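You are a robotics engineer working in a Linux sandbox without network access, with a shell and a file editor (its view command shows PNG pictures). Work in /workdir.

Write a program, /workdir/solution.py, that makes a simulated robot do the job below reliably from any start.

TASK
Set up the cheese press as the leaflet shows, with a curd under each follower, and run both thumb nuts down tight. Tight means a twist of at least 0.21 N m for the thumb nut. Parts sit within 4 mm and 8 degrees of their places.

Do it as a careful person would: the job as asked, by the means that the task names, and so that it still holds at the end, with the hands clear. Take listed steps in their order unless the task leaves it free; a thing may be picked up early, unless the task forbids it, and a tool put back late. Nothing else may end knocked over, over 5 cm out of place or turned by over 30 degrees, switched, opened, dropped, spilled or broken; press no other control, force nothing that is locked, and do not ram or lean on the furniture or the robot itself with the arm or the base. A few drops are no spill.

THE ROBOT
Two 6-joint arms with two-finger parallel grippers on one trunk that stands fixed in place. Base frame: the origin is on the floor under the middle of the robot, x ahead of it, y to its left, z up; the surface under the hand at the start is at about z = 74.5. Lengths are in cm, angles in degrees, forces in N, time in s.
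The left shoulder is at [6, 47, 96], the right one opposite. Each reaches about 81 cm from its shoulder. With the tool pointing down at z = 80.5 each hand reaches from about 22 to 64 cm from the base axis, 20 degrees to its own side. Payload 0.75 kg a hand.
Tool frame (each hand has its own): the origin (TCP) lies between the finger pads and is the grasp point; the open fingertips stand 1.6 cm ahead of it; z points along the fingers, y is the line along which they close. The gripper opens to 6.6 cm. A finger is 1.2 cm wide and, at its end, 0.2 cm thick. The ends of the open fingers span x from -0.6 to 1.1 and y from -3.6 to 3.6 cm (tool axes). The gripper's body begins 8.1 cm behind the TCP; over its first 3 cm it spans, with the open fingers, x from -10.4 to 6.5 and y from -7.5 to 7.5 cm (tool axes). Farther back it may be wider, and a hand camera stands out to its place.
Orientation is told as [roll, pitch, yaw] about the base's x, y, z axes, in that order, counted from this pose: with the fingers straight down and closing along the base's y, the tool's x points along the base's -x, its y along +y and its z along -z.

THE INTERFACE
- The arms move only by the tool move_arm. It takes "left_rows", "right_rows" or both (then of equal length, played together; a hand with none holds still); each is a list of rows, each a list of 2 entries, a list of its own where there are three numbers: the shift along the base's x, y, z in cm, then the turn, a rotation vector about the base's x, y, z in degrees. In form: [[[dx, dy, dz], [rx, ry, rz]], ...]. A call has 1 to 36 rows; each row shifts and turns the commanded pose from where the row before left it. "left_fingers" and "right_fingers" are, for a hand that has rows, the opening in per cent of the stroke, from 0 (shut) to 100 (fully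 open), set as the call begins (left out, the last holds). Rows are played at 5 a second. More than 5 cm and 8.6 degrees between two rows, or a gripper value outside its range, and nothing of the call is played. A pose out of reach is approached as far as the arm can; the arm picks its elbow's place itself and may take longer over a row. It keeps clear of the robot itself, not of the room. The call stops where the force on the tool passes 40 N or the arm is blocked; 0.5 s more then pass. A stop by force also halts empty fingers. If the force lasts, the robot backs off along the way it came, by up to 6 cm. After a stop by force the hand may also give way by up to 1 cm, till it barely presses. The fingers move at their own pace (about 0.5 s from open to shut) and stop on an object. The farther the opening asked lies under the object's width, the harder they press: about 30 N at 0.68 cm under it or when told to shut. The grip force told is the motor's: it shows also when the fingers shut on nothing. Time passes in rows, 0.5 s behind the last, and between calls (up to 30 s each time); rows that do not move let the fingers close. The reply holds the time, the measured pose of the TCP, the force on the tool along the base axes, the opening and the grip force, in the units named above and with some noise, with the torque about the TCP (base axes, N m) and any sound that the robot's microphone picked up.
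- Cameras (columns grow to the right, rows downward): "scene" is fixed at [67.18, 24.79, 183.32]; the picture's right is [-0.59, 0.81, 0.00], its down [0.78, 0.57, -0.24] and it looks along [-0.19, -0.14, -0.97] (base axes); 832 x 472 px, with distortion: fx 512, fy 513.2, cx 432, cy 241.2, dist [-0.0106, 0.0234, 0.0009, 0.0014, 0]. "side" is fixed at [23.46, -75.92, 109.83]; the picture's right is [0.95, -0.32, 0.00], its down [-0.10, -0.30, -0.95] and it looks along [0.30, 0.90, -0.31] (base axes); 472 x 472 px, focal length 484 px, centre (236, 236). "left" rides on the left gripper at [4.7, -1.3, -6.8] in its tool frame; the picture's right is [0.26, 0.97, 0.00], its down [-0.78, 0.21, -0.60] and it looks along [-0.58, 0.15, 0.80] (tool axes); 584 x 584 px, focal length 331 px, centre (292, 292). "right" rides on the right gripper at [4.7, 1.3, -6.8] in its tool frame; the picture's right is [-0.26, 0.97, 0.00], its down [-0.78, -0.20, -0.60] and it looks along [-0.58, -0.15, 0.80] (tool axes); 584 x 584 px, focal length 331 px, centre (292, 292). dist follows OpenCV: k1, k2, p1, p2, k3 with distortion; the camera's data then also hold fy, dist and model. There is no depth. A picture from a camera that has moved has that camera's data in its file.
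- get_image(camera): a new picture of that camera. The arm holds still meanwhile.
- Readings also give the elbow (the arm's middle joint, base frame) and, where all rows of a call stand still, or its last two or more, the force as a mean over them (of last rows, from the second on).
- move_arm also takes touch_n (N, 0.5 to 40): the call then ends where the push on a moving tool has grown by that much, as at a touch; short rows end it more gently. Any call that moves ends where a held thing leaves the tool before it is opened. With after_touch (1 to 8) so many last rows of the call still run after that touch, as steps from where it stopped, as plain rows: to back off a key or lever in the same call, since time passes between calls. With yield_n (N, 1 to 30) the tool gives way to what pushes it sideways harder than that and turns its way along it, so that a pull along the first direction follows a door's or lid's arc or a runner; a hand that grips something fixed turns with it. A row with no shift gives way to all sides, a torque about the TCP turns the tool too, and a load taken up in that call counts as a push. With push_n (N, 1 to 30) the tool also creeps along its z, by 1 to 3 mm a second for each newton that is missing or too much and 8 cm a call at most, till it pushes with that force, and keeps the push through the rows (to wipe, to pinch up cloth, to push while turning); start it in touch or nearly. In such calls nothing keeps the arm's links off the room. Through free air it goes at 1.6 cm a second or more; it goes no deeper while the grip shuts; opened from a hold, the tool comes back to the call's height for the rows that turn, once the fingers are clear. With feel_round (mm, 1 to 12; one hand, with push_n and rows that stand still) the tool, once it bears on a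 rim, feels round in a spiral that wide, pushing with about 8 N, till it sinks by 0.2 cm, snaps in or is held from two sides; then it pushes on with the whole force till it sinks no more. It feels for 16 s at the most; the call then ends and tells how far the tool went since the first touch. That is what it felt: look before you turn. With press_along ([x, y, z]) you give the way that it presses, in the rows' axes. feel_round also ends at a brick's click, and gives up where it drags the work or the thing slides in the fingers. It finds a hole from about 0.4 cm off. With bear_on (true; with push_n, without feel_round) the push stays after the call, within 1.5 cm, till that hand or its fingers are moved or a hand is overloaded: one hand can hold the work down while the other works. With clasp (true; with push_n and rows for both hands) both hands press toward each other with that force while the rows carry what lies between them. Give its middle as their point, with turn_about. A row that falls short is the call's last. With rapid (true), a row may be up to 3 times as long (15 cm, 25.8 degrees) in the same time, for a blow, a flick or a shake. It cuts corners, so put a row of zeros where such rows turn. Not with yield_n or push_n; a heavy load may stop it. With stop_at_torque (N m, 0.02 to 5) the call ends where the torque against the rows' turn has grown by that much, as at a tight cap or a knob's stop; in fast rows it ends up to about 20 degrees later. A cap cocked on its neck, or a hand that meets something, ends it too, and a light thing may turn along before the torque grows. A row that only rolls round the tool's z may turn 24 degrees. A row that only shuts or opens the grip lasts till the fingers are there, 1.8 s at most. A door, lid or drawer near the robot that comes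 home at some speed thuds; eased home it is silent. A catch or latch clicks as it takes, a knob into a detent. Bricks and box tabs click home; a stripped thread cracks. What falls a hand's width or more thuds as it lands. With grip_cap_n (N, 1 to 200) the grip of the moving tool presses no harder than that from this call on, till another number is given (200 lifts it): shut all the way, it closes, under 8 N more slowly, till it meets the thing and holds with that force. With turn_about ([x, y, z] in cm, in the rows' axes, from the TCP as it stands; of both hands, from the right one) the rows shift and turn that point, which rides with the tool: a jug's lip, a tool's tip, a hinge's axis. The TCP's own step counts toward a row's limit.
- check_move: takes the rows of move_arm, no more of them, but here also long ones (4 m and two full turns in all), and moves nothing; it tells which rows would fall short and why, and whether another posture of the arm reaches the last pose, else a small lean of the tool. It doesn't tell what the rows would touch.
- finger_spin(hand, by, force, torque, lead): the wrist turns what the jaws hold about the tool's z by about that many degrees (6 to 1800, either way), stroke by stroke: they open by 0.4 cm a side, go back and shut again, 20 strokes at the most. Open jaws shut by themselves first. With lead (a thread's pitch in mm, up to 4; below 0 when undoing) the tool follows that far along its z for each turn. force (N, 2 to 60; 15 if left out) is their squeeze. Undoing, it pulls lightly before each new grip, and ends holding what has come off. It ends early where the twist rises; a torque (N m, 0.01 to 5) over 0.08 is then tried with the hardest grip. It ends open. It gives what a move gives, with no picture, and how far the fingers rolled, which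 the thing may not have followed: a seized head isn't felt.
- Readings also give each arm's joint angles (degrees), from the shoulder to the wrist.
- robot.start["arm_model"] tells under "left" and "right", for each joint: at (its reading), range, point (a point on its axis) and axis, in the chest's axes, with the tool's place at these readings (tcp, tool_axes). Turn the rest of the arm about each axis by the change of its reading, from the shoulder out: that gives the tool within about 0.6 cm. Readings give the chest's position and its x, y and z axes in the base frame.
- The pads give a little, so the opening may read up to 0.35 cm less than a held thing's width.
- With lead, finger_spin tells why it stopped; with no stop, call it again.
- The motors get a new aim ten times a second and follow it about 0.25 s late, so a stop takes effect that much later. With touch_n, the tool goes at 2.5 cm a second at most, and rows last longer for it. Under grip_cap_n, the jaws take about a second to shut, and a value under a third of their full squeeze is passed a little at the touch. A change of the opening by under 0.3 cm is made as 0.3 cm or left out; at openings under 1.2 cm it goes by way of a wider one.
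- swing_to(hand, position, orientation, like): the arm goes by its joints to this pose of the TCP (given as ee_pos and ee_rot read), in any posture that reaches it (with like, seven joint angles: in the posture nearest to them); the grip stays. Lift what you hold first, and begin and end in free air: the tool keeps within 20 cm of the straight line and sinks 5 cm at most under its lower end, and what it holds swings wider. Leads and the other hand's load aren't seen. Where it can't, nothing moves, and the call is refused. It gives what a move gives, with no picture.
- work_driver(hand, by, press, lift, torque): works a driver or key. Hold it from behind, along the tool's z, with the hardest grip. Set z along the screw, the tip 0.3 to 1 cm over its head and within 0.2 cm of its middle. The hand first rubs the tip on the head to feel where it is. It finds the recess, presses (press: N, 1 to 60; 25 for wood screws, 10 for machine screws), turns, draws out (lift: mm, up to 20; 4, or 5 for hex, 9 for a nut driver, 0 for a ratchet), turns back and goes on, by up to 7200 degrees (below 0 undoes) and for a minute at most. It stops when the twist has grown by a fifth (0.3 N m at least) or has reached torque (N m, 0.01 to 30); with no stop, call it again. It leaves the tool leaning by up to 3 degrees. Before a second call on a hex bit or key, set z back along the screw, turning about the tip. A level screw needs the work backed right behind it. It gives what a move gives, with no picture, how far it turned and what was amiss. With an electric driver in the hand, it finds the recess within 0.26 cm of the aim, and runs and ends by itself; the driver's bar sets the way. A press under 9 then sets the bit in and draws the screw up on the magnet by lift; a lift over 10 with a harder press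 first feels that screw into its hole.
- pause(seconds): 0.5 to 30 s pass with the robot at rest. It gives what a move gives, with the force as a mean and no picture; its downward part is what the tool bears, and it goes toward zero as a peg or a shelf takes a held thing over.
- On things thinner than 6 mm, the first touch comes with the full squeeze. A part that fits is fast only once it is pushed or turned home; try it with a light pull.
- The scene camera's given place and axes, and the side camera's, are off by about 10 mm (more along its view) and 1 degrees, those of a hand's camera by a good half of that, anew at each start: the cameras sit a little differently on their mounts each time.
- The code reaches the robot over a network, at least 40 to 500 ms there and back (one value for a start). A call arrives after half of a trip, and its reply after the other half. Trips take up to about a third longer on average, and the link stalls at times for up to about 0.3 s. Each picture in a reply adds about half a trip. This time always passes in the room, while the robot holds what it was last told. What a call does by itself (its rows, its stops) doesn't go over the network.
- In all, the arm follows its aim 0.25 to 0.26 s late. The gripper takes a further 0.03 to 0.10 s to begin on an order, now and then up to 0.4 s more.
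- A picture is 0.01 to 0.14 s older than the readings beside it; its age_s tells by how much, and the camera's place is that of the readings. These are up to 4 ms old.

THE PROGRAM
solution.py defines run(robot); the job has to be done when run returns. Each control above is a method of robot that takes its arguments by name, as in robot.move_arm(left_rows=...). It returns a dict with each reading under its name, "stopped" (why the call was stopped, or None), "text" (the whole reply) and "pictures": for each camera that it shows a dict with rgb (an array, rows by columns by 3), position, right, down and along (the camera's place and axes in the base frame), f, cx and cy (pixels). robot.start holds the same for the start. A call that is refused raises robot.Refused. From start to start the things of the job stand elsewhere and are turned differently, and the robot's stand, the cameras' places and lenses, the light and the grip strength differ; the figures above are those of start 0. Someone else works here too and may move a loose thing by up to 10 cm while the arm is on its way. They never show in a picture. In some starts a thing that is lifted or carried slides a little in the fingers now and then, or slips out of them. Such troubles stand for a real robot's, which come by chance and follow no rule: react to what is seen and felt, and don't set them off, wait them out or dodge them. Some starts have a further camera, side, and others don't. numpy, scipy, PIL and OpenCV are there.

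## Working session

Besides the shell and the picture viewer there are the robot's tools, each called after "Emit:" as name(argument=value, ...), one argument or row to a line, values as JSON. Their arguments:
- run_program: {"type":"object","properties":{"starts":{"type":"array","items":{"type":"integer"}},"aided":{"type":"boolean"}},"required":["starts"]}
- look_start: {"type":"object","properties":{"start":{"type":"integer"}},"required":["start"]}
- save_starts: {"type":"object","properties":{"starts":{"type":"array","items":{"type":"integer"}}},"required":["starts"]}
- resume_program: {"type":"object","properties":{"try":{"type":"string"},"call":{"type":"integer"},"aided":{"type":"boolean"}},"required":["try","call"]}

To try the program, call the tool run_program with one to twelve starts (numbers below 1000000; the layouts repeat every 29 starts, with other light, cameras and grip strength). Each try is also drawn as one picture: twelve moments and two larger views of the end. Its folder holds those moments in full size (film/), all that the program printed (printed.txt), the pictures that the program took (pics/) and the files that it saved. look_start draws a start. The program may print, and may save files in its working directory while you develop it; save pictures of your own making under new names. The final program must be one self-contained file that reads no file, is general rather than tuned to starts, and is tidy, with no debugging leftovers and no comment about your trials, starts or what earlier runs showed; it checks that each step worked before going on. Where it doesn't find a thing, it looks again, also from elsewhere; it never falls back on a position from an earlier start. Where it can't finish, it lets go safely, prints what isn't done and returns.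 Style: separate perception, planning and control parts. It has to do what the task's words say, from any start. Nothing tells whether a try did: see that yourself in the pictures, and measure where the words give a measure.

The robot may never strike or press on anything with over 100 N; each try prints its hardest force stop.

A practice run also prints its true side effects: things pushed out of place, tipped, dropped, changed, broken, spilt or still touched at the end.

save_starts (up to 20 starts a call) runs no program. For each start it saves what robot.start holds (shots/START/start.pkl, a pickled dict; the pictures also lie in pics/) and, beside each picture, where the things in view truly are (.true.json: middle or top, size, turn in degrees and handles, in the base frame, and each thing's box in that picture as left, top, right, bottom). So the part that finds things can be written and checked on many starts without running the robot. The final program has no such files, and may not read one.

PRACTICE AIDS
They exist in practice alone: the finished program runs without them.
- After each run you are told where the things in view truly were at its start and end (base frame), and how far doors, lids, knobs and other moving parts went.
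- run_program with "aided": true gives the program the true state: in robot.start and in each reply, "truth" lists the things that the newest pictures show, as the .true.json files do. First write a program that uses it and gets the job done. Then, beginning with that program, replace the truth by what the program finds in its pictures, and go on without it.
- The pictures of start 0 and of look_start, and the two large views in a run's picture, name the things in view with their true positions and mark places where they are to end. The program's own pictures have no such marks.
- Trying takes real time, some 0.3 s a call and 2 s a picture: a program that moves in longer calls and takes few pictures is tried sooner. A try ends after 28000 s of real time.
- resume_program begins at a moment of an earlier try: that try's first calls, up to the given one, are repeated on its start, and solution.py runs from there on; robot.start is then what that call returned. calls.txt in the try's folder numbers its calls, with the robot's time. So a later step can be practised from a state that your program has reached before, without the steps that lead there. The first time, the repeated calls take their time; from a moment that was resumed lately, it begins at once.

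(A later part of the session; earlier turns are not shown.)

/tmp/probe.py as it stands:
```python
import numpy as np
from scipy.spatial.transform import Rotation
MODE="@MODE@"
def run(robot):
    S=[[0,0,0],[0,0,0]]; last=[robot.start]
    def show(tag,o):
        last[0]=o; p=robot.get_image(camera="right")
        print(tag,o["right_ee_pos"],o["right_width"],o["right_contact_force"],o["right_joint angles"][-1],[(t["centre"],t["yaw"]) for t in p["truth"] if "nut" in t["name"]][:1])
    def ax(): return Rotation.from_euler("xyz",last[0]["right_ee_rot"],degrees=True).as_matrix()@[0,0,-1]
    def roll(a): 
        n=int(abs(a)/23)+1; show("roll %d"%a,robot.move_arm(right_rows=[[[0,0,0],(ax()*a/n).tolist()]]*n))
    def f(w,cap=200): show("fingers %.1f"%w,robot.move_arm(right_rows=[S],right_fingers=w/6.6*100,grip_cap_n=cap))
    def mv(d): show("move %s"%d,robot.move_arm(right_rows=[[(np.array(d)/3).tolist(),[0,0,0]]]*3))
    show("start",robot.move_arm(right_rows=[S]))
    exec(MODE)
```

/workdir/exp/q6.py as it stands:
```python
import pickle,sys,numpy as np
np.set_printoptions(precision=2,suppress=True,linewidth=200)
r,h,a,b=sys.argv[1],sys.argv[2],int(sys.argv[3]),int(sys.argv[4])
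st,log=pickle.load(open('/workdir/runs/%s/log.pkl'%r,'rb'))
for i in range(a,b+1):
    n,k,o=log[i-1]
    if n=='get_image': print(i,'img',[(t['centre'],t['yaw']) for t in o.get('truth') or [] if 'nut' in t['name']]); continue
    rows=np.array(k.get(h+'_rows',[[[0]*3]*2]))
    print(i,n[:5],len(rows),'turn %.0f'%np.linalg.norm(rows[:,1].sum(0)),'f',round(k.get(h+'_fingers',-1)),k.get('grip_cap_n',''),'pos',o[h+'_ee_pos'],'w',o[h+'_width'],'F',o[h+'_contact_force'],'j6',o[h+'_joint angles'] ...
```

```bash
cd /workdir && cat src/50_control.py src/70_job.py; grep -n "NUT" src/10_shapes.py src/40_planning.py src/45_base.py; grep -n -A22 "^def plan_turning" src/*.py
```

```text
# ======================================================================================
# CONTROL: the arms, and the skills made of their moves
# ======================================================================================

class Arm:
    """One arm: what it reads, where it truly is, and the commands that its friction asks for."""

    FRICTION = np.array([(0.17, 0.25, 0.0, 0.2, 0.1, 0.2), (-0.12, -0.7, -0.6, -0.15, -0.15, -0.1)])
    FRICTION_BY_LOAD = np.array([(0, -0.55, 0, 0, 0, 0), (0, -1.85, 0, 0, 0, 0)])
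    SHOULDER, ROLL_END = np.eye(6)[1], 160

    def __init__(self, hand, start):
        self.hand = hand
        self.kinematics = Kinematics((6, 47 if hand == "left" else -47, 96))
        self.load = self.hold = None
        self.read(start)
        self.command = self.kinematics.pose(self.told)
        self.eye = HandEye(self.kinematics, self.command.inverse() @ told_camera(start["pictures"][hand]))
        self.friction = self.FRICTION.copy()

    def read(self, reply):
        R = Rotation.from_euler("xyz", reply[self.hand + "_ee_rot"], degrees=True).as_matrix()
        self.opening = reply[self.hand + "_width"]
        self.stand_at(self.kinematics.joints(Pose(reply[self.hand + "_ee_pos"], R @ Hand.DOWN)))

    def stand_at(self, told):
        self.told = told
        if self.load:
            self.load.pose = self.tool @ self.hold.inverse()

    @property
    def tool(self):
        return self.eye.tool(self.told)

    def leads(self, q):
        """How far the command must be from each joint at q to turn it up, and to turn it down."""
        return self.friction + self.FRICTION_BY_LOAD * Kinematics.leverage(q)

    def resting_leads(self, q):
        """The leads between which the joints stay at q."""
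        up, down = self.leads(q)
        return (up + down) / 2 + np.outer(ENDS, np.abs(up - down) / 8)

    def commands(self, path):
        """Commands for a path of joint readings, in which each joint that moves is led by its friction.

        Returns the poses, the joint angles of the last one, and a pose in which the arm then rests.
        """
        lead = np.clip(self.kinematics.joints(self.command) - self.told, *self.resting_leads(self.told))
        poses = []
        for before, q in zip([self.told] + path, path):
            lead = np.select((q - before > 0.01, q - before < -0.01), self.leads(q), lead)
            poses.append(self.kinematics.pose(q + lead))
        return poses, q + lead, self.kinematics.pose(q + np.clip(lead, *self.resting_leads(q)))

    def rows(self, poses):
        rows = []
        for pose in poses:
            shift, turn = pose.p - self.command.p, rotation_vector(pose.R @ self.command.R.T)
            parts = int(max(norm(shift) / 4.9, norm(turn) / 8.4)) + 1
            rows += [[(shift / parts).tolist(), (turn / parts).tolist()]] * parts
            self.command = pose
        return rows

    def learn_friction(self, before, way, aim):
        """Takes the lag that a free move has left behind its aim as the lead of the next."""
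        ways = np.outer((1, -1), way)
        errors, moved = aim - self.told - self.leads(self.told), (self.told - before) * np.sign(way) > 0.1
        self.friction += np.where(ways > 0.01, 0.5, 0.3) * np.sum(errors * (moved & (ways > 0.01)), axis=0)
        self.friction += errors * (~moved & (ways > 0.08) & (errors * way > 0))

    def line(self, goal, step=2.5):
        """Joint readings along a straight way that starts and ends gently."""
        return [self.eye.told_joints(self.tool.toward(goal, share)) for share in eased(span(self.tool, goal) / step)]

    def through(self, stations, step):
        """Joint readings along a route, slowing down at each of its stations."""
        return [a + share * (b - a) for a, b in zip(stations, stations[1:])
                for share in eased(max(span(self.eye.tool(a), self.eye.tool(b)), np.abs(b - a).max() / 2.2) / step)]

    def miss(self, q, goal, points):
        """How far points of the tool and its attitude are off at q. Up and down count less."""
        tool = self.eye.tool(q)
        sinking = unit(self.eye.tool(q + self.SHOULDER)(points) - tool(points))
        off = tool(points) - goal(points)
        off -= 0.7 * sinking * np.sum(off * sinking, axis=1, keepdims=True)
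        return np.r_[off.ravel() / len(points) ** 0.5, 0.025 * rotation_vector(tool.R @ goal.R.T)]

    def nudge(self, goal, points):
        """The step toward a near goal that promises most, given that each joint that moves lands a little off."""
        now = self.miss(self.told, goal, points)
        slopes = np.array([(self.miss(self.told + 0.1 * e, goal, points) - now) / 0.1 for e in np.eye(6)]).T
        options = []
        for chosen in itertools.product((0, 1), repeat=6):
            J = slopes * chosen
            step = -np.linalg.solve(J.T @ J + 1e-4 * np.eye(6), J.T @ now)
            options.append((np.sum((now + J @ step) ** 2) + np.sum((0.11 * J) ** 2) + 2e-4 * sum(chosen), step))
        return min(options, key=lambda option: option[0])[1]


def eased(length):
    """Shares of a way, length steps long at full speed, that starts and ends gently."""
    shares = np.linspace(0, 1, int(1.25 * length) + 3)[1:]
    return 0.5 * shares + 0.5 * shares ** 2 * (3 - 2 * shares)


class Rig:
    """Both arms and the calls to the robot."""

    STILL = [[0, 0, 0], [0, 0, 0]]

    def __init__(self, robot):
        self.robot, self.reply = robot, robot.start
        self.arms = [Arm(hand, robot.start) for hand in HANDS]
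        self.eyes = [arm.eye for arm in self.arms]

    def call(self, name, **arguments):
        self.reply = getattr(self.robot, name)(**arguments)
        for arm in self.arms:
            arm.read(self.reply)
        return self.reply

    def play(self, paths, free=True, **options):
        """Moves arms along paths of joint readings; free says that they end touching nothing."""
        before, aims, rows = {arm: arm.told for arm in paths}, {}, {}
        if any(flips([arm.told, *path]) for arm, path in paths.items()):
            raise Setback("a wrist would have to swing round")
        for arm, path in paths.items():
            poses, aims[arm], resting = arm.commands(path)
            rows[arm] = arm.rows(poses + poses[-1:] * 2 + [resting])
        length = max(len(own) for own in rows.values())
        for first in range(0, length, 36):
            part = {arm.hand + "_rows": (own + [self.STILL] * (length - len(own)))[first:first + 36] for arm, own in rows.items()}
            reply = self.call("move_arm", **part, **options)
            if reply["stopped"] or any("out of reach" in name for name in reply):
                self.anchor(*paths)
                raise Setback(f"a move was {reply['stopped'] or 'out of reach'}")
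        for arm, path in paths.items() if free else ():
            if np.abs(path[-1] - arm.told).max() > 6:
                self.anchor(arm)
                raise Setback(f"the {arm.hand} arm has not got where it was sent")
            last_leg = path[-1] - ([before[arm]] + path)[max(0, len(path) - 4)]
            arm.learn_friction(before[arm], np.where(last_leg * (path[-1] - before[arm]) > 0, last_leg, 0), aims[arm])

    def anchor(self, *arms):
        """Names the commanded pose outright, as rows only tell its changes and a stop loses track of it."""
        for arm in arms:
            arm.command = arm.kinematics.pose(arm.told + arm.leads(arm.told).mean(0))
            angles = Rotation.from_matrix(arm.command.R @ Hand.DOWN).as_euler("xyz", degrees=True)
            try:
                self.call("swing_to", hand=arm.hand, position=arm.command.p.tolist(), orientation=angles.tolist(),
                          like=self.reply[arm.hand + "_joint angles"])
            except self.robot.Refused:
                arm.command = arm.kinematics.pose(arm.told)

    def roll(self, arm, by, opening, force=200, pace=23.5, **options):
        """Sets the fingers, then turns the hand about its axis, by pace in a row. Returns the twist against the turn."""
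        count, axis = int(abs(by) / pace) + 1, arm.command.axis
        rows = [self.STILL] + [[[0, 0, 0], (axis * by / count).tolist()]] * count
        arm.command = arm.command.turned(axis * by)
        self.call("move_arm", **{arm.hand + "_rows": rows, arm.hand + "_fingers": 100 * opening / Hand.OPEN}, grip_cap_n=force, **options)
        return -np.sign(by) * (axis @ self.reply[arm.hand + "_moment"])

    def move(self, arm, goal, step=2.0, **options):
        self.play({arm: arm.line(goal, step)}, **options)

    def settle(self, arm, goal, points, tolerance):
        """Nudges an arm until points of its tool are where they would be at the goal."""
        for leniency in np.linspace(1, 1.6, 12):
            step = arm.nudge(goal, points)
            if norm(arm.miss(arm.told, goal, points)[:-3]) < leniency * tolerance or not step.any():
                break
            self.play({arm: [arm.told + step]})

    def press(self, arm, fall):
        """Lowers an arm by its shoulder alone, so that no other joint leaves its place."""
        rate = arm.tool.p[2] - arm.eye.tool(arm.told + Arm.SHOULDER).p[2]
        self.play({arm: [arm.told + share * fall / rate * Arm.SHOULDER for share in (0.25, 0.5, 0.75, 1)]}, free=False)

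    def fingers(self, arms, opening, force=200):
        """Sets the opening of the hands; 0 shuts them with that force."""
        arguments = {arm.hand + "_rows": [self.STILL] for arm in arms}
        arguments.update({arm.hand + "_fingers": float(min(100 * opening / Hand.OPEN, 100)) for arm in arms})
        self.call("move_arm", **arguments, grip_cap_n=force)

    def look(self, arm):
        view = View(self.robot.get_image(camera=arm.hand)["pictures"][arm.hand], arm.eye, arm.opening)
        arm.stand_at(view.joints)
        return view


# ======================================================================================
# THE JOB
# ======================================================================================

class Job:
    """Works through the leaflet, and takes stock anew after each setback."""

    SETBACKS, STEPS = 12, 45

    def __init__(self, robot):
        self.rig, self.worker = Rig(robot), None
        self.troubles = Setback, robot.Refused, ValueError, RuntimeError
        self.laps, self.steps, self.tries, self.turned = 0, 0, 0, []

    def survey(self):
        """Pictures of the whole table."""
        arms, views = self.rig.arms, []
        for poses in zip(*[survey_poses(arm.kinematics, self.laps) for arm in arms]):
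            self.rig.play({arm: arm.through([arm.told, arm.eye.told_joints(pose)], 3.6) for arm, pose in zip(arms, poses)})
            views += [self.rig.look(arm) for arm in arms]
        self.laps += 1
        return views

    def get_bearings(self):
        """Calibrates the arms and finds the table and all that is on it."""
        self.rig.anchor(*self.rig.arms)
        views = []
        for _ in range(3):
            views += self.survey()
            if calibrate(views) > 60:
                relief, things = Relief(views), []
                for kind in KINDS:
                    things += search(kind, kind.count, views, relief, things)
                scene = Scene(relief.table(), things)
                if not scene.lacks():
                    things += fittings(scene.of(BOARD), scene.of(BAR)[0])
                    self.worker = Worker(self.rig, scene, Press(scene.of(BASE)[0]))
                    return
        raise Setback("the parts are not all to be seen")

    def take_stock(self):
        """Checks what is known against new pictures, and looks for what is no longer where it was."""
        scene, press, views = self.worker.scene, self.worker.press, []
        self.worker.free_hands()
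        for need in (SURE, SEEN, GLIMPSED):
            views += self.survey()
            relief = Relief(views)
            if find_press_again(scene, press, views, relief):
                review(scene, press, views, relief, need)
                if not scene.lacks():
                    return
        raise Setback(f"a {(scene.lacks() or [BASE])[0].name} is not to be seen")

    def fill(self, seat):
        """Carries a part into a seat or nearer to it. With each try it ventures farther from the plan that seems best."""
        worker, scene, eyes = self.worker, self.worker.scene, self.rig.eyes
        loose = [thing for thing in scene.without(*worker.press.parts()).things if thing.kind in PARTS]
        in_the_way = list(filter(seat.is_blocked_by, loose))
        if any(thing.kind is not seat.kind for thing in in_the_way):
            return worker.put_aside(max(in_the_way, key=lambda thing: thing.middle[2]))
        loose = in_the_way or [thing for thing in loose if thing.kind is seat.kind]
        choices, dice = [find_takes(scene, eyes, thing) for thing in loose], np.random.default_rng(self.steps)
        for take in itertools.chain(*choices):
            take.cost += max(self.tries - 1, 0) * dice.random()
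        carry = plan_carry(scene, eyes, choices, seat)
        worker.clear_way_for(carry.take.eye)
        take = worker.pick(carry.take)
        carry = plan_direct(scene, [take], carry.seat)
        if carry.take is None:
            carry = plan_carry(scene, eyes, [[take]], seat)
        worker.put(carry)
        if seat.holds(take.thing.pose):
            seat.part, self.tries = take.thing, 0

    def next_step(self):
        """Does what is due. The first nut is tried once more when the second is tight."""
        worker, press = self.worker, self.worker.press
        self.steps, self.tries = self.steps + 1, self.tries + 1
        try:
            if press.parts() == [press.base] and base_awkwardness(self.rig.eyes, [press.base.pose])[0] > 25:
                take, pull = plan_pull(worker.scene, self.rig.eyes, press.base)
                worker.pull_base(take, pull) if take else worker.move_base()
            elif press.vacant():
                self.turned = []
                self.fill(press.vacant()[0])
            else:
                self.turned.append(worker.tighten(press.seats[-2 + len(self.turned) % 2]))
                self.tries = 0
        except Surprise:
            if self.tries % 4 == 0:
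                raise
            for arm in self.rig.arms:
                worker.withdraw(arm)

    def left_to_do(self):
        if not self.worker:
            return ["the parts are not found, so nothing is set up"]
        missing = [f"a {seat.kind.name} is not in its place" for seat in self.worker.press.vacant()]
        return missing + ["the thumb nuts are not both known to be tight"] * (len(self.turned) < 3)

    def do(self):
        for setbacks in range(self.SETBACKS):
            try:
                if not self.worker:
                    self.get_bearings()
                elif setbacks:
                    self.take_stock()
                while self.left_to_do() and self.steps < self.STEPS:
                    self.next_step()
                break
            except self.troubles as setback:
                print(f"Setback: {setback}")
        self.stand_clear()
        if self.left_to_do():
            print("Not done: " + "; ".join(self.left_to_do()))
        else:
            print("The press is set up; the nuts bore {:.2f} and {:.2f} N m.".format(*self.turned[1:]))

    def stand_clear(self):
        for anywhere in (False, False, True, True) if self.worker else ():
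            try:
                return self.worker.free_hands(anywhere)
            except self.troubles as setback:
                print(f"Setback: {setback}")


def run(robot):
    Job(robot).do()
src/10_shapes.py:226:NUT = Kind("thumb nut", 2, Shape([Solid([(0, 0.56), (1.59, 0.56), (1.59, 1.6), (0, 1.6)], lobes=8, lobe_depth=0.096),
src/10_shapes.py:229:PARTS = (PAN, MOLD, CURD, FOLLOWER, BAR, SPRING, NUT)
src/40_planning.py:119:    NUT: Grip((0, 0, 1.1), 0.7, 3.0, 1.4, 30, 60, headings=(7.5, 22.5, 37.5), across=0),
src/40_planning.py:124:NUT_TRAVEL, PITCH, TIGHT = 0.76, 0.125, 0.21
src/40_planning.py:125:NUT_RUN = 360 * NUT_TRAVEL / PITCH
src/40_planning.py:156:        pose, slack = self.kind.nearest(pose, self.pose), {CURD: 3, NUT: 1.6}.get(self.kind, 1)
src/40_planning.py:159:        height = max(off[2], -off[2] - NUT_TRAVEL * (self.kind is NUT))
src/40_planning.py:199:                      *pair(NUT, ROD_X, ROD_TOP - 0.45, 0.45, lean=6)]
src/40_planning.py:278:        short_stroke = max(0, take.eye.told_joints(way[0])[5] + 30) / 80 if seat.host and seat.kind is NUT else 0
src/40_planning.py:372:    takes = [Take(0, eye, nut, turn, hold, 0) for eye in eyes for turn in NUT.symmetries()]
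src/40_planning.py:369:def plan_turning(eyes, nut):
src/40_planning.py-370-    """The take of a nut on its rod: along the rod, with the pads on two lobes each."""
src/40_planning.py-371-    hold = Pose(1.2 * Z, rotation(Z * 22.5) @ Hand.DOWN)
src/40_planning.py-372-    takes = [Take(0, eye, nut, turn, hold, 0) for eye in eyes for turn in NUT.symmetries()]
src/40_planning.py-373-    for take in takes:
src/40_planning.py-374-        take.cost = strain(take.eye, take.tool) + strain(take.eye, take.tool.backed(LOOK_BACK))
src/40_planning.py-375-        take.cost += abs(take.eye.told_joints(take.tool)[5] + 90) / 200
src/40_planning.py-376-    best = min(takes, key=lambda take: take.cost)
src/40_planning.py-377-    if np.isinf(best.cost):
src/40_planning.py-378-        raise Setback("no arm reaches the thumb nut")
src/40_planning.py-379-    return best
src/40_planning.py-380-
src/40_planning.py-381-
src/40_planning.py-382-def span(a, b):
src/40_planning.py-383-    """How far the hand's farthest parts go between two tool poses, roughly."""
src/40_planning.py-384-    return max(norm(a.p - b.p), norm(rotation_vector(a.R @ b.R.T)) / 2.2)
src/40_planning.py-385-
src/40_planning.py-386-
src/40_planning.py-387-def plan_route(scene, eye, start, goal, opening, load=()):
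src/40_planning.py-388-    """Joint readings from start to goal between which the hand and its load pass everything.
src/40_planning.py-389-
src/40_planning.py-390-    The room that is asked for grows with the distance from both ends, and so does the height.
src/40_planning.py-391-    A load is carried no higher than need be.
```

```bash
cd /workdir && sed -n 1,273p src/10_shapes.py; ls; ls runs 2>/dev/null | tail -30
```

```text
class Solid:
    """A solid with one outline (r, z) all round its core, which is a point or a rectangle.

    The outline runs outward along the underside, up the flank and inward over the top.
    """

    GRID, MARGIN = 0.04, 2.0

    def __init__(self, outline, core=(0, 0), at=(0, 0), lobes=0, lobe_depth=0.0):
        self.outline, self.core, self.at = np.array(outline, float), np.array(core, float), vec(*at, 0)
        self.lobes, self.lobe_depth = lobes, lobe_depth
        sides = np.diff(self.outline, axis=0)
        self.normals = unit(sides[:, ::-1] * [1, -1])
        self.low = vec(0, self.outline[:, 1].min() - self.MARGIN)
        self.high = self.outline.max(0) + self.MARGIN
        self.field = self.distance_field()

    def distance_field(self):
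        r, z = (np.arange(a, b + 2 * self.GRID, self.GRID) for a, b in zip(self.low, self.high))
        grid = np.stack(np.meshgrid(r, z, indexing="ij"), -1)
        nearest, inside = np.full(grid.shape[:2], np.inf), np.zeros(grid.shape[:2], bool)
        for a, b in zip(self.outline, np.roll(self.outline, -1, 0)):
            if a[0] + b[0] > 0 and norm(b - a) > 0:
                share = np.clip((grid - a) @ (b - a) / norm(b - a) ** 2, 0, 1)
                nearest = np.minimum(nearest, norm(grid - a - share[..., None] * (b - a)))
            if a[1] != b[1]:
                spans = (a[1] > grid[..., 1]) != (b[1] > grid[..., 1])
                inside ^= spans & (grid[..., 0] < a[0] + (grid[..., 1] - a[1]) * (b[0] - a[0]) / (b[1] - a[1]))
        return np.where(inside, -nearest, nearest).astype(np.float32)

    def waviness(self, angle):
        return 1 - self.lobe_depth * np.abs(np.sin(self.lobes * angle / 2)) ** 1.4

    def distance(self, points):
        """The distance of points from the surface, negative inside."""
        x, y = (np.maximum(np.abs(points[..., i] - self.at[i]) - self.core[i], 0) for i in (0, 1))
        r, z = np.sqrt(x * x + y * y), points[..., 2]
        if self.lobes:
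            r = r / self.waviness(np.arctan2(y, x))
        near_r, near_z = np.minimum(r, self.high[0]), np.clip(z, self.low[1], self.high[1])
        cell = (near_r / self.GRID + 0.5).astype(int), ((near_z - self.low[1]) / self.GRID + 0.5).astype(int)
        return self.field[cell] + np.maximum(r - near_r, np.abs(z - near_z))

    def rim(self, r, z, spacing):
        """Points round the solid at one place of its outline, with outward and tangent directions."""
        if self.core.any():
            points, outward = [], []
            for out, along in ((X, Y), (-X, Y), (Y, X), (-Y, X)):
                half, across = self.core @ along[:2], self.core @ np.abs(out[:2])
                count = max(3, int(2 * half / spacing))
                steps = ((np.arange(count) + 0.5) * 2 / count - 1) * half
                points.append(steps[:, None] * along + (across + r) * out)
                outward.append(np.tile(out, (count, 1)))
            points, outward = np.vstack(points), np.vstack(outward)
            return points + self.at + z * Z, outward, np.cross(Z, outward)
        count = max(10, int(2 * np.pi * r / spacing)) if not self.lobes else 6 * self.lobes
        angle = (np.arange(count) + 0.5) * 2 * np.pi / count
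        outward = np.c_[np.cos(angle), np.sin(angle), 0 * angle]
        points = r * self.waviness(angle)[:, None] * outward
        return points + self.at + z * Z, outward, unit(np.roll(points, -1, 0) - np.roll(points, 1, 0))

    def creases(self, spacing):
        """For each corner of the outline: points, tangents, both faces' normals and the bend."""
        for (r, z), a, b in zip(self.outline[1:-1], self.normals, self.normals[1:]):
            points, outward, tangents = self.rim(r, z, spacing)
            bend = np.degrees(np.arctan2(a[0] * b[1] - a[1] * b[0], a @ b))
            yield points, tangents, a[0] * outward + a[1] * Z, b[0] * outward + b[1] * Z, np.full(len(points), bend)

    def flanks(self, spacing):
        """Places of the outline that can form a silhouette: rows of centre, r and normal."""
        for a, b, normal in zip(self.outline, self.outline[1:], self.normals):
            if normal[0] > 0.3 and not self.core.any() and not self.lobes:
                count = int(norm(b - a) / spacing + 0.5)
                for share in (np.arange(count) + 0.5) / max(count, 1):
                    r, z = a + share * (b - a)
                    yield *(self.at + z * Z), r, *normal


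class Shape:
    """A part: solids in a frame whose origin is the middle of its underside."""

    def __init__(self, solids, spacing, marks=()):
        self.solids = solids
        creases = [crease for solid in [*solids, *marks] for crease in solid.creases(spacing)]
        self.points, self.tangents, self.before, self.after, self.bend = map(np.concatenate, zip(*creases))
        self.flanks = np.array([row for solid in solids for row in solid.flanks(min(spacing, 0.5))]).reshape(-1, 6)
        self.height = max(solid.outline[:, 1].max() for solid in solids)
        self.middle = Z * self.height / 2
        self.radius = norm(self.points - self.middle).max()
        self.skin = np.vstack([solid.rim(r, z, 0.7)[0] for solid in solids for a, b in zip(solid.outline, solid.outline[1:])
                               for r, z in np.linspace(a, b, int(norm(b - a) / 0.7) + 1, endpoint=False)])

    def distance(self, points):
        return np.min([solid.distance(points) for solid in self.solids], axis=0)

    def edges(self, eye):
        """Points and tangents of the edges that face an eye; some may lie behind other faces."""
        a, b = (np.einsum("ni,ni->n", normal, unit(eye - self.points)) > 0.02 for normal in (self.before, self.after))
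        shown = np.where(self.bend > 30, a | b, np.where(self.bend < -30, a & b, (a != b) & (self.bend > 0)))
        points, tangents = [self.points[shown]], [self.tangents[shown]]
        centre, (r, out, up) = self.flanks[:, :3], self.flanks[:, 3:].T
        to_eye = eye - centre
        cosine = (r - up * to_eye[:, 2] / out) / np.maximum(norm(to_eye[:, :2]), 1e-6)
        for side in (-1, 1):
            angle = np.arctan2(to_eye[:, 1], to_eye[:, 0]) + side * np.arccos(np.clip(cosine, -1, 1))
            outward = np.c_[np.cos(angle), np.sin(angle), 0 * angle]
            points.append((centre + r[:, None] * outward)[np.abs(cosine) < 0.95])
            tangents.append((out[:, None] * Z - up[:, None] * outward)[np.abs(cosine) < 0.95])
        return np.vstack(points), np.vstack(tangents)


class Squashed(Shape):
    """A shape that is scaled along its axes."""

    def __init__(self, shape, scale):
        super().__init__(shape.solids, 0.3)
        self.scale = vec(*scale)

    def distance(self, points):
        return super().distance(points / self.scale)

    def edges(self, eye):
        return [self.scale * part for part in super().edges(eye / self.scale)]


class Assembly:
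    """The shape of several things together, in the frame of the first, which is the largest."""

    def __init__(self, things):
        self.members = [(thing.shape, things[0].pose.inverse() @ thing.pose) for thing in things]
        self.height, self.middle, self.radius = things[0].shape.height, things[0].shape.middle, things[0].shape.radius
        self.skin = np.vstack([pose(shape.skin) for shape, pose in self.members])

    def distance(self, points):
        return np.min([shape.distance(pose.local(points)) for shape, pose in self.members], axis=0)

    def edges(self, eye):
        found = [(pose, *shape.edges(pose.local(eye))) for shape, pose in self.members]
        return np.vstack([pose(points) for pose, points, _ in found]), np.vstack([tangents @ pose.R.T for pose, _, tangents in found])


def block(length, width, z0, z1, at=(0, 0), corner=0.1):
    return Solid([(0, z0), (corner, z0), (corner, z1), (0, z1)], (length / 2 - corner, width / 2 - corner), at)


def bore(radius, at=(0, 0), depth=1.6):
    return Solid([(radius + 0.2, depth), (radius, depth), (radius, 0), (radius + 0.2, 0)], at=at)


ENDS = (-1, 1)
DECK, COLLAR_LOW, COLLAR_TOP, ROD_TOP, ROD_X, RING_X = 2.48, 10.4, 11.17, 17.6, 9.7, 3.69
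PAN_FLOOR, MOLD_FLOOR = 0.34, 0.46
ROD = [(0, DECK), (0.68, DECK), (0.68, DECK + 0.7), (0.38, DECK + 0.7), (0.38, COLLAR_LOW), (1.0, COLLAR_LOW),
       (1.0, COLLAR_TOP), (0.38, COLLAR_TOP), (0.38, ROD_TOP - 0.1), (0.29, ROD_TOP), (0, ROD_TOP)]
PEG = [(0, DECK), (0.375, DECK), (0.375, DECK + 0.62), (0.15, DECK + 0.92), (0, DECK + 0.92)]
PEG_PLACES = [(a * x, b * y) for x, y in ((8.29, 2.8), (5.5, 4.99)) for a in ENDS for b in ENDS]
RING = [(3.47, PAN_FLOOR), (3.47, 1.2), (3.34, 1.2), (3.16, 1.0), (3.16, PAN_FLOOR)]
TRAY = [(0, 0), (0.4, 0), (0.56, 0.2), (0.56, 1.63), (0.4, 1.63), (0.4, PAN_FLOOR), (0, PAN_FLOOR)]
ROUND, OBLONG = 0, 180


class Kind:
    """What is known of a part before it is seen.

    period is the turn about its axis that leaves it as it was (0: any). tone and its spread are
    the colour that it shows at the height core. leans are the tilts in which it may come to rest,
    the usual one first; a flat one always stands flat on the table.
    """

    def __init__(self, name, count, shape, period, core=0.0, tone=0, spread=99, leans=(0,), reversible=False, flat=False):
        self.name, self.count, self.shape, self.period, self.reversible = name, count, shape, period, reversible
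        self.core, self.tone, self.spread, self.leans, self.flat = Z * core, tone, spread, leans, flat

    def attitudes(self):
        """The ways in which it may be turned at rest, as closely spaced as a search needs them."""
        if self.period >= OBLONG:
            return [rotation(Z * yaw) @ rotation(X * self.leans[0]) for yaw in np.arange(0, self.period, 45 / min(self.shape.radius, 14))]
        return [rotation(Z * yaw) @ rotation(X * lean) for lean in self.leans
                for yaw in range(0, 360 if lean % 180 else 1, 45 if lean > 30 else 60)]

    def resting_poses(self):
        """Poses at x = y = 0: on the table, on a board or half on it."""
        lifts = (0,) if self.shape.radius > 14 else (0, 0.5, 1) if self.shape.radius < 10 else (0, 0.9, 1.8)
        return [Pose([*-(R @ self.shape.middle)[:2], TABLE_Z + lift - (self.shape.skin @ R[2]).min()], R)
                for R in self.attitudes() for lift in lifts]

    def symmetries(self, step=15, flips=True):
        """Poses, in its own frame, in which it looks the same."""
        turns = [level_pose(0 * Z, yaw) for yaw in range(0, 360, self.period or step)]
        over = Pose(Z * self.shape.height, rotation(X * 180))
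        return turns + [over @ turn for turn in turns if flips and self.reversible]

    def nearest(self, pose, like):
        """Of the poses that look like pose, the one that is turned most like another."""
        pose = max((pose @ turn for turn in self.symmetries()), key=lambda same: np.trace(same.R @ like.R.T))
        return pose if self.period else Pose(pose.p, swing(like.axis, pose.axis) @ like.R)

    def squared(self, pose):
        """A pose that looks the same, is right way up if that is free, and has its y level if that is."""
        return self.nearest(pose, level_pose(pose.p, azimuth(pose.axis)).turned(np.cross(Z, pose.axis) * 60))


BASE = Kind("base", 1, Shape([block(23.42, 12.92, 0.47, DECK)] + [Solid(ROD, at=(end * ROD_X, 0)) for end in ENDS]
                             + [Solid(PEG, at=place) for place in PEG_PLACES], 0.6),
            OBLONG, 2.0, (0.15, 0.35, 5.3), (0.08, 0.12, 0.3), flat=True)
BOARD = Kind("board", 2, Shape([block(26.9, 27.9, 0, 1.0)], 1.2), OBLONG, 1.0, (0.18, 0.36, 4.9), (0.2, 0.3, 1.0))
RESTS = Kind("bar's rests", 1, Shape([block(1.0, 5.3, 1.0, 1.7, at=(end * 6, 10.3)) for end in ENDS], 1.2), 360)
PINS = Kind("springs' pins", 1, Shape([block(0.7, 0.7, 1.0, 2.4, at=(10, y)) for y in (-2, -9)], 1.2), 360)
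LEAFLET = Kind("leaflet", 1, Shape([block(42, 29.7, 0, 0.3, at=(0, 11))], 1.5), 360, 0.15, (0.05, 0.1, 5.4), (0.1, 0.12, 0.4), (60,))
PAN = Kind("whey pan", 1, Shape([Solid(TRAY, (7.14, 3.86))] + [Solid(RING, at=(end * RING_X, 0)) for end in ENDS], 0.7),
           OBLONG, 0.3, (0.07, 0.09, 4.95), (0.07, 0.1, 0.4))
MOLD = Kind("mold", 2, Shape([Solid([(0, 0), (2.8, 0), (3.1, 0.32), (3.1, 6), (2.79, 6), (2.8, MOLD_FLOOR), (0, MOLD_FLOOR)])], 0.45),
            ROUND, 3.0, (0.14, 0.21, 4.6), (0.08, 0.11, 0.45), (0, 14, 90))
CURD = Kind("curd", 2, Shape([Solid([(0, 0), (2.34, 0), (2.61, 0.52), (2.64, 2), (2.61, 3.48), (2.34, 4), (0, 4)])], 0.3),
            ROUND, 2.0, (0.04, 0.17, 5.4), (0.07, 0.15, 0.25), (0, 18, 90), reversible=True)
SQUEEZED_CURD = Kind("curd", 2, Squashed(CURD.shape, (1, 0.88, 1)), ROUND, reversible=True)
FOLLOWER = Kind("follower", 2, Shape([Solid([(0, 0), (2.6, 0), (2.75, 0.15), (2.75, 0.88), (2.66, 1.0), (1.3, 1.0), (1.3, 4.33),
                                             (1.15, 4.5), (0, 4.5)])], 0.35),
                ROUND, 0.8, (0.38, 0.62, 4.6), (0.14, 0.2, 0.45), (0, 17, 112))
BAR = Kind("bar", 1, Shape([block(23.4, 3.38, 0, 1.6)], 0.6, marks=[bore(0.48, (end * ROD_X, 0)) for end in ENDS]),
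           OBLONG, 0.8, (0.48, 0.43, 4.4), (0.22, 0.25, 0.4), (0, 90), reversible=True)
SPRING = Kind("spring", 2, Shape([Solid([(0.92, 1.5), (0.92, 2.7), (0.98, 3), (0.44, 3), (0.44, 0), (0.98, 0), (0.92, 0.3), (0.92, 1.5)])], 0.15),
              ROUND, 1.5, (-0.25, -0.41, 4.25), (0.15, 0.17, 0.45), (0, 90), reversible=True)
NUT = Kind("thumb nut", 2, Shape([Solid([(0, 0.56), (1.59, 0.56), (1.59, 1.6), (0, 1.6)], lobes=8, lobe_depth=0.096),
                                  Solid([(0, 0), (0.8, 0), (0.8, 0.9), (0, 0.9)])], 0.2, marks=[bore(0.44)]),
           45, 0.8, (0.13, 0.11, 3.75), (0.1, 0.11, 0.45), (0, 20, 45, 180))
PARTS = (PAN, MOLD, CURD, FOLLOWER, BAR, SPRING, NUT)
KINDS = (BASE, BOARD, LEAFLET, *PARTS)


def box_points(low, high, spacing):
    grid = np.stack(np.meshgrid(*[np.linspace(a, b, int((b - a) / spacing) + 2) for a, b in zip(low, high)]), -1).reshape(-1, 3)
    return grid[np.any((grid == low) | (grid == high), axis=1)]


class Hand:
    """The gripper in the tool frame: two wedge fingers, the rail with its cameras, the wrist."""

    TIP, PAD_X, OPEN = 1.6, 0.3, 6.6
    DOWN = np.diag([-1.0, 1, -1])
    SECTIONS = np.array([(-7.2, -2.4, 2.4, 0.7, 3.4), (-5.3, -3.0, 3.0, 0.55, 3.0), (-2.7, -2.05, 2.05, 0.35, 2.5), (TIP, -0.2, 0.9, 0, 0.2)])
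    FINGER = np.array([point for z, x0, x1, y0, y1 in interp1d(SECTIONS[:, 0], SECTIONS, axis=0)(TIP - np.linspace(0, 2.96, 14) ** 2)
                       for point in box_points((x0, y0, z), (x1, y1, z), 0.9)[::2]])
    FINGER_FACES = ConvexHull([(x, y, z) for z, x0, x1, y0, y1 in SECTIONS for x in (x0, x1) for y in (y0, y1)]).equations
    BOXES = np.array([((-3.5, -7.5, -11), (3.5, 7.5, -7.2)), ((3.5, -3, -9.5), (6.5, 3, -6.3)),
                      ((-12.5, -3, -15), (-3.5, 3, -9.3)), ((-4, -4, -22), (4, 4, -11))])
    BODY = np.vstack([box_points(low, high, 1.3) for low, high in BOXES])
    SHAPE = Shape([block(*(high - low)[:2], low[2], high[2], (low + high)[:2] / 2) for low, high in BOXES] + [block(5, 11, -7.2, TIP)], 2)

    @classmethod
    def points(cls, opening):
        """Points all over the hand, and the room that each of them needs."""
        finger = cls.FINGER + Y * opening / 2
        points = np.vstack([finger, finger * (1, -1, 1), cls.BODY])
        return points, np.minimum(0.08 + 0.085 * (cls.TIP - points[:, 2]), 0.75)

    @classmethod
    def hides(cls, eye, points, opening, margin=0.12):
        """Which points, given in the tool frame, lie behind a finger for this eye."""
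        hidden = np.zeros(len(points), bool)
        for side in ENDS:
            mirror, root = vec(1, side, 1), Y * opening / 2
            start, rays = eye * mirror - root, (points - eye) * mirror
            speed = rays @ cls.FINGER_FACES[:, :3].T
            time = (margin - cls.FINGER_FACES @ [*start, 1]) / np.where(np.abs(speed) < 1e-9, 1e-9, speed)
            enter, leave = np.where(speed < 0, time, 0).max(1), np.where(speed >= 0, time, 1).min(1)
            hidden |= np.maximum(enter, 0) < np.minimum(leave, 1)
        return hidden


GRIPPER = Kind("hand", 2, Hand.SHAPE, 360)
S.py
S028.py
__pycache__
build.sh
exp
mont.py
pics
plot.py
resume.txt
runs
shots
solution.py
src
src_028
src_033
src_035
src_036
src_041
start0
tr.py
v
036_start104
036_start64
036_start65
036_start68
036_start69
036_start71
036_start72
036_start77
036_start84
036_start85
036_start87
036_start89
037_start84
038_start26
039_start26
040_start26
041_start105
041_start106
041_start107
041_start108
041_start109
041_start110
041_start111
041_start112
041_start113
041_start114
041_start115
041_start142
042_start106
043_start106
```

```bash
cd /workdir && export OMP_NUM_THREADS=1 && cp solution.py /tmp/final_041.py && python exp/q6.py 041_start106 right 432 462 | cut -c1-220; sed 's/@MODE@/mv([0,0,0.5]);mv([0,0,0.5]);mv([0,0,0.5]);mv([0,0,0.5]);mv([0,0,1]);mv([0,0,2])/' /tmp/probe.py > solution.py
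```

```text
432 move_ 1 turn 0 f -1  pos [33.86, -46.52, 101.11] w 6.56 F [0.5, 0.3, -1.0] j6 0.4
433 move_ 1 turn 0 f -1  pos [33.85, -46.53, 101.11] w 6.56 F [1.2, 0.2, 0.8] j6 0.4
434 move_ 1 turn 0 f 100 200 pos [33.85, -46.53, 101.11] w 6.56 F [1.7, 0.7, -1.0] j6 0.4
435 move_ 27 turn 141 f -1  pos [28.48, -7.84, 100.07] w 6.56 F [1.2, 2.3, 0.4] j6 -81.8
436 img [([29.2, -8.9, 92.4], 6.0), ([36.3, 9.2, 92.4], -60.0)]
437 move_ 7 turn 1 f -1  pos [28.58, -7.9, 96.19] w 6.56 F [-1.7, -1.0, 0.3] j6 -80.8
438 img [([29.2, -8.9, 92.4], 6.0), ([36.3, 9.2, 92.4], -60.0)]
439 move_ 1 turn 0 f 67 200 pos [28.59, -7.9, 96.19] w 4.36 F [-1.5, -0.7, -0.2] j6 -80.8
440 move_ 6 turn 1 f -1  pos [28.54, -7.99, 94.59] w 4.36 F [-1.6, -3.4, -2.2] j6 -80.5
441 move_ 8 turn 0 f -1  pos [28.58, -7.94, 93.05] w 4.36 F [0.6, -0.7, 0.6] j6 -80.0
442 move_ 3 turn 45 f 67 200 pos [28.57, -7.95, 93.04] w 4.36 F [0.6, 0.1, 0.6] j6 -124.3
443 move_ 13 turn 270 f 0 12 pos [28.35, -7.95, 92.81] w 3.0 F [-0.3, -0.8, -0.4] j6 143.7
444 move_ 1 turn 0 f 67 200 pos [28.36, -7.94, 92.82] w 4.4 F [-1.1, -2.6, -1.0] j6 144.7
445 img [([28.9, -8.8, 92.3], 98.0), ([36.3, 9.1, 92.4], -60.0)]
446 move_ 13 turn 270 f 67 200 pos [28.46, -8.01, 92.84] w 4.4 F [-0.3, -0.6, -1.2] j6 -124.3
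447 move_ 13 turn 270 f 0 12 pos [28.3, -7.92, 92.73] w 3.0 F [-1.4, -2.6, -0.3] j6 143.6
448 move_ 1 turn 0 f 67 200 pos [28.4, -7.94, 92.75] w 4.41 F [-1.9, -1.8, -3.5] j6 144.7
449 img [([28.3, -8.9, 92.2], -169.0), ([36.2, 8.8, 92.4], -62.0)]
450 move_ 4 turn 2 f -1  pos [27.6, -8.09, 92.77] w 4.37 F [0.5, 3.0, -5.0] j6 144.8
451 move_ 13 turn 270 f 67 200 pos [27.77, -8.08, 92.79] w 4.4 F [0.9, 1.3, -1.2] j6 -124.9
452 move_ 13 turn 270 f 0 12 pos [28.59, -8.71, 92.75] w 0.0 F [0.2, -4.6, -2.1] j6 77.6
453 move_ 1 turn 0 f 67 200 pos [28.43, -8.63, 92.81] w 4.37 F [-0.7, -2.5, -1.2] j6 77.7
454 swing 1 turn 0 f -1  pos [28.47, -8.68, 92.82] w 4.37 F [-1.7, -1.5, -2.9] j6 77.6
455 img [([26.3, -10.0, 92.2], -129.0), ([35.4, 7.1, 92.4], -66.0)]
456 move_ 1 turn 0 f 78 200 pos [28.51, -8.74, 92.85] w 5.17 F [-3.2, -5.0, -2.6] j6 77.5
457 move_ 8 turn 0 f -1  pos [28.58, -8.68, 95.86] w 5.17 F [0.1, 1.3, -2.4] j6 77.5
458 move_ 8 turn 0 f -1  pos [28.71, -8.64, 98.98] w 5.17 F [2.0, 3.7, 0.0] j6 77.5
459 move_ 18 turn 19 f -1  pos [34.29, -46.61, 101.18] w 5.17 F [7.0, 0.6, 1.9] j6 0.6
460 move_ 1 turn 0 f 100 200 pos [34.28, -46.64, 101.17] w 6.57 F [6.6, -1.8, 1.7] j6 0.6
461 move_ 15 turn 66 f -1  pos [59.44, -38.2, 100.09] w 6.57 F [0.9, -0.6, -1.2] j6 -57.3
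462 img [([26.3, -10.0, 92.2], -129.0), ([35.4, 7.1, 92.4], -66.0)]
```

Emit:
resume_program(
  try="041_start106",
  call=449,
  aided=true,
)

```text
start 106: the program ran to its end; ended at 891 s after 14 calls; force stops 0; side effects: none; picture: runs/044_start106/film.png
truly, at the start (base frame, cm): cheese press base middle [44.7, -0.4, 83.3], turned 6.0 degrees; whey pan middle [64.3, 35.6, 76.3], turned 156.0 degrees; cheese mold middle [57.8, 49.9, 78.0], turned -147.0 degrees; cheese curd middle [55.0, -15.5, 77.5], turned -89.0 degrees; follower middle [41.3, -13.8, 77.7], turned -77.0 degrees; cheese mold middle [47.6, 37.2, 78.5], turned -38.0 degrees; cheese curd middle [55.2, -24.4, 77.5], turned -89.0 degrees; follower middle [42.2, -22.4, 77.7], turned -38.0 degrees; press bar middle [63.5, -23.7, 77.1], turned -89.0 degrees; press spring middle [54.8, 22.8, 77.0], turned 88.0 degrees; press spring middle [44.5, 27.6, 77.0], turned -87.0 degrees; thumb nut middle [54.4, -30.7, 76.3], turned 113.0 degrees; thumb nut middle [38.6, -34.0, 75.8], turned -125.0 degrees; second cheese press parts board middle [53.2, -24.0, 75.4], turned -89.0 degrees; first cheese press parts board middle [53.2, 33.8, 75.6], turned -88.0 degrees
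truly, at the end (base frame, cm): cheese press base middle [31.7, -1.8, 83.3], turned 68.0 degrees; whey pan middle [31.6, -1.8, 77.8], turned 68.0 degrees; cheese mold middle [33.0, 1.6, 80.4], turned 160.0 degrees; follower middle [33.0, 1.6, 84.0], turned -136.0 degrees; cheese mold middle [30.3, -5.2, 80.4], turned -140.0 degrees; follower middle [30.3, -5.3, 84.0], turned -59.0 degrees; press bar middle [31.8, -1.9, 87.1], turned -112.0 degrees; press spring middle [35.3, 7.2, 89.4], turned 62.0 degrees; press spring middle [28.1, -10.7, 89.4], turned 157.0 degrees; thumb nut middle [28.1, -10.7, 92.2], turned -169.0 degrees; thumb nut middle [35.3, 7.2, 92.4], turned -60.0 degrees; first cheese press parts board middle [53.2, 33.8, 75.6], turned -88.0 degrees; second cheese press parts board middle [53.2, -24.0, 75.4], turned -89.0 degrees
start [28.39, -7.93, 92.75] 4.42 [-1.6, -1.9, -3.3] 144.7 [([28.3, -8.9, 92.2], -169.0)]
move [0, 0, 0.5] [28.38, -8.0, 92.78] 4.36 [-4.0, -5.6, -11.3] 144.8 [([28.3, -9.0, 92.2], -169.0)]
move [0, 0, 0.5] [28.39, -8.04, 92.96] 4.36 [-3.2, -5.1, -12.3] 144.8 [([28.3, -9.0, 92.5], -168.0)]
move [0, 0, 0.5] [28.38, -8.04, 93.28] 4.36 [-2.8, -4.1, -12.2] 144.9 [([28.3, -9.0, 92.8], -167.0)]
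move [0, 0, 0.5] [28.42, -8.02, 93.67] 4.36 [-2.0, -2.8, -14.2] 144.9 [([28.3, -8.9, 93.1], -166.0)]
move [0, 0, 1] [28.46, -8.01, 94.36] 4.36 [-1.1, -2.0, -13.7] 144.9 [([28.4, -8.8, 93.8], -163.0)]
move [0, 0, 2] [28.43, -7.85, 96.55] 4.4 [-0.2, 0.8, -6.2] 144.9 [([28.1, -10.7, 92.2], -169.0)]
```

```bash
cd /workdir && sed 's/@MODE@/mv([0,0,-0.4]);mv([0,0,-0.4]);mv([0,0,-0.4]);mv([0,0,-0.4]);mv([0,0,1.6]);mv([0,0,1]);mv([0,0,1]);mv([0,0,2])/' /tmp/probe.py > solution.py; grep -c "Setback" runs/036_*/printed.txt runs/041_*/printed.txt | tr '\n' ' '; grep -h "Setback" runs/03[3-6]_*/printed.txt runs/041_*/printed.txt | sort | uniq -c | sort -rn | head -30
```

```text
runs/036_start104/printed.txt:1 runs/036_start64/printed.txt:1 runs/036_start65/printed.txt:0 runs/036_start68/printed.txt:0 runs/036_start69/printed.txt:0 runs/036_start71/printed.txt:0 runs/036_start72/printed.txt:2 runs/036_start77/printed.txt:1 runs/036_start84/printed.txt:12 runs/036_start85/printed.txt:1 runs/036_start87/printed.txt:1 runs/036_start89/printed.txt:1 runs/041_start105/printed.txt:0 runs/041_start106/printed.txt:2 runs/041_start107/printed.txt:0 runs/041_start108/printed.txt:0 runs/041_start109/printed.txt:3 runs/041_start110/printed.txt:3 runs/041_start111/printed.txt:1 runs/041_start112/printed.txt:2 runs/041_start113/printed.txt:0 runs/041_start114/printed.txt:2 runs/041_start115/printed.txt:1 runs/041_start142/printed.txt:0      11 Setback: no arm can bring a bar to its place
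      8 Setback: the thumb nut is not where it was
      7 Setback: there is no free way for the arm
      6 Setback: the curd is not where it was
      4 Setback: the base is not where it was
      3 Setback: the spring is not where it was
      3 Setback: the mold is not where it was
      3 Setback: the follower is not where it was
      3 Setback: no arm can bring a thumb nut to its place
      2 Setback: the mold does not go into its place
      2 Setback: the fingers do not get round the bar
      2 Setback: the bar is not where it was
      2 Setback: a move was stopped in row 7 (left hand): the held thing left the tool; the commanded pose is now the measured one
      2 Setback: a move was stopped in row 4 (left hand): the held thing left the tool; the commanded pose is now the measured one
      1 Setback: the whey pan is not where it was
      1 Setback: the thumb nut is not in the fingers
      1 Setback: the spring does not go into its place
      1 Setback: the fingers have missed the bar
      1 Setback: the curd is not in the fingers
      1 Setback: no arm can bring a curd to its place
      1 Setback: a move was stopped in row 8 (right hand): the held thing left the tool; the commanded pose is now the measured one
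      1 Setback: a move was stopped in row 7 (right hand): the held thing left the tool; the commanded pose is now the measured one
      1 Setback: a move was stopped in row 6 (right hand): the held thing left the tool; the commanded pose is now the measured one
      1 Setback: a move was stopped in row 6 (left hand): the force on the tool passed its limit at 40 N (the readings are from after the stop); the commanded pose is now the measured one
      1 Setback: a move was stopped in row 5 (left hand): the held thing left the tool; the commanded pose is now the measured one
      1 Setback: a move was stopped in row 4 (right hand): the force on the tool passed its limit at 40 N (the readings are from after the stop); the commanded pose is now the measured one
      1 Setback: a move was stopped in row 32 (left hand): the held thing left the tool; the commanded pose is now the measured one
      1 Setback: a move was stopped in row 3 (right hand): the force on the tool passed its limit at 40 N (the readings are from after the stop); the commanded pose is now the measured one
      1 Setback: a move was stopped in row 2 (left hand): the held thing left the tool; the commanded pose is now the measured one
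      1 Setback: a move was stopped in row 12 (left hand): the held thing left the tool; the commanded pose is now the measured one
```

Emit:
resume_program(
  try="041_start106",
  call=449,
  aided=true,
)

```text
start 106: the program ran to its end; ended at 893 s after 18 calls; force stops 0; side effects: none; picture: runs/045_start106/film.png
truly, at the start (base frame, cm): cheese press base middle [44.7, -0.4, 83.3], turned 6.0 degrees; whey pan middle [64.3, 35.6, 76.3], turned 156.0 degrees; cheese mold middle [57.8, 49.9, 78.0], turned -147.0 degrees; cheese curd middle [55.0, -15.5, 77.5], turned -89.0 degrees; follower middle [41.3, -13.8, 77.7], turned -77.0 degrees; cheese mold middle [47.6, 37.2, 78.5], turned -38.0 degrees; cheese curd middle [55.2, -24.4, 77.5], turned -89.0 degrees; follower middle [42.2, -22.4, 77.7], turned -38.0 degrees; press bar middle [63.5, -23.7, 77.1], turned -89.0 degrees; press spring middle [54.8, 22.8, 77.0], turned 88.0 degrees; press spring middle [44.5, 27.6, 77.0], turned -87.0 degrees; thumb nut middle [54.4, -30.7, 76.3], turned 113.0 degrees; thumb nut middle [38.6, -34.0, 75.8], turned -125.0 degrees; second cheese press parts board middle [53.2, -24.0, 75.4], turned -89.0 degrees; first cheese press parts board middle [53.2, 33.8, 75.6], turned -88.0 degrees
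truly, at the end (base frame, cm): cheese press base middle [31.9, -1.1, 83.3], turned 67.0 degrees; whey pan middle [31.8, -1.1, 77.8], turned 67.0 degrees; cheese mold middle [33.2, 2.2, 80.4], turned 159.0 degrees; follower middle [33.2, 2.1, 84.0], turned -139.0 degrees; cheese mold middle [30.5, -4.5, 80.4], turned -140.0 degrees; follower middle [30.5, -4.6, 84.0], turned -59.0 degrees; press bar middle [32.0, -1.2, 87.1], turned -113.0 degrees; press spring middle [35.7, 7.8, 89.4], turned 57.0 degrees; press spring middle [28.2, -10.1, 89.4], turned 150.0 degrees; thumb nut middle [28.2, -10.1, 92.2], turned -170.0 degrees; thumb nut middle [35.7, 7.8, 92.4], turned -60.0 degrees; first cheese press parts board middle [53.2, 33.8, 75.6], turned -88.0 degrees; second cheese press parts board middle [53.2, -24.0, 75.4], turned -89.0 degrees
start [28.39, -7.93, 92.75] 4.42 [-1.6, -1.9, -3.3] 144.7 [([28.3, -8.9, 92.2], -169.0)]
move [0, 0, -0.4] [28.42, -7.85, 92.7] 4.44 [1.5, 5.3, 3.5] 144.7 [([28.3, -8.9, 92.2], -169.0)]
move [0, 0, -0.4] [28.44, -7.8, 92.46] 4.43 [1.6, 4.3, 3.5] 144.7 [([28.3, -8.9, 92.2], -169.0)]
move [0, 0, -0.4] [28.43, -7.77, 92.26] 4.41 [1.6, 3.3, 4.3] 144.7 [([28.3, -8.9, 92.2], -169.0)]
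move [0, 0, -0.4] [28.46, -7.75, 92.11] 4.42 [1.0, 2.6, 3.5] 144.7 [([28.3, -8.9, 92.2], -169.0)]
move [0, 0, 1.6] [28.32, -8.01, 92.46] 4.4 [-2.4, -5.1, -3.8] 144.7 [([28.3, -8.9, 92.2], -169.0)]
move [0, 0, 1] [28.32, -8.05, 92.89] 4.36 [-1.7, -4.7, -12.2] 144.9 [([28.3, -9.0, 92.4], -168.0)]
move [0, 0, 1] [28.36, -8.06, 93.52] 4.36 [-3.0, -2.9, -13.9] 144.9 [([28.3, -8.9, 93.0], -166.0)]
move [0, 0, 2] [28.43, -7.92, 95.52] 4.4 [0.1, 1.3, -5.9] 144.9 [([28.2, -10.1, 92.2], -170.0)]
```

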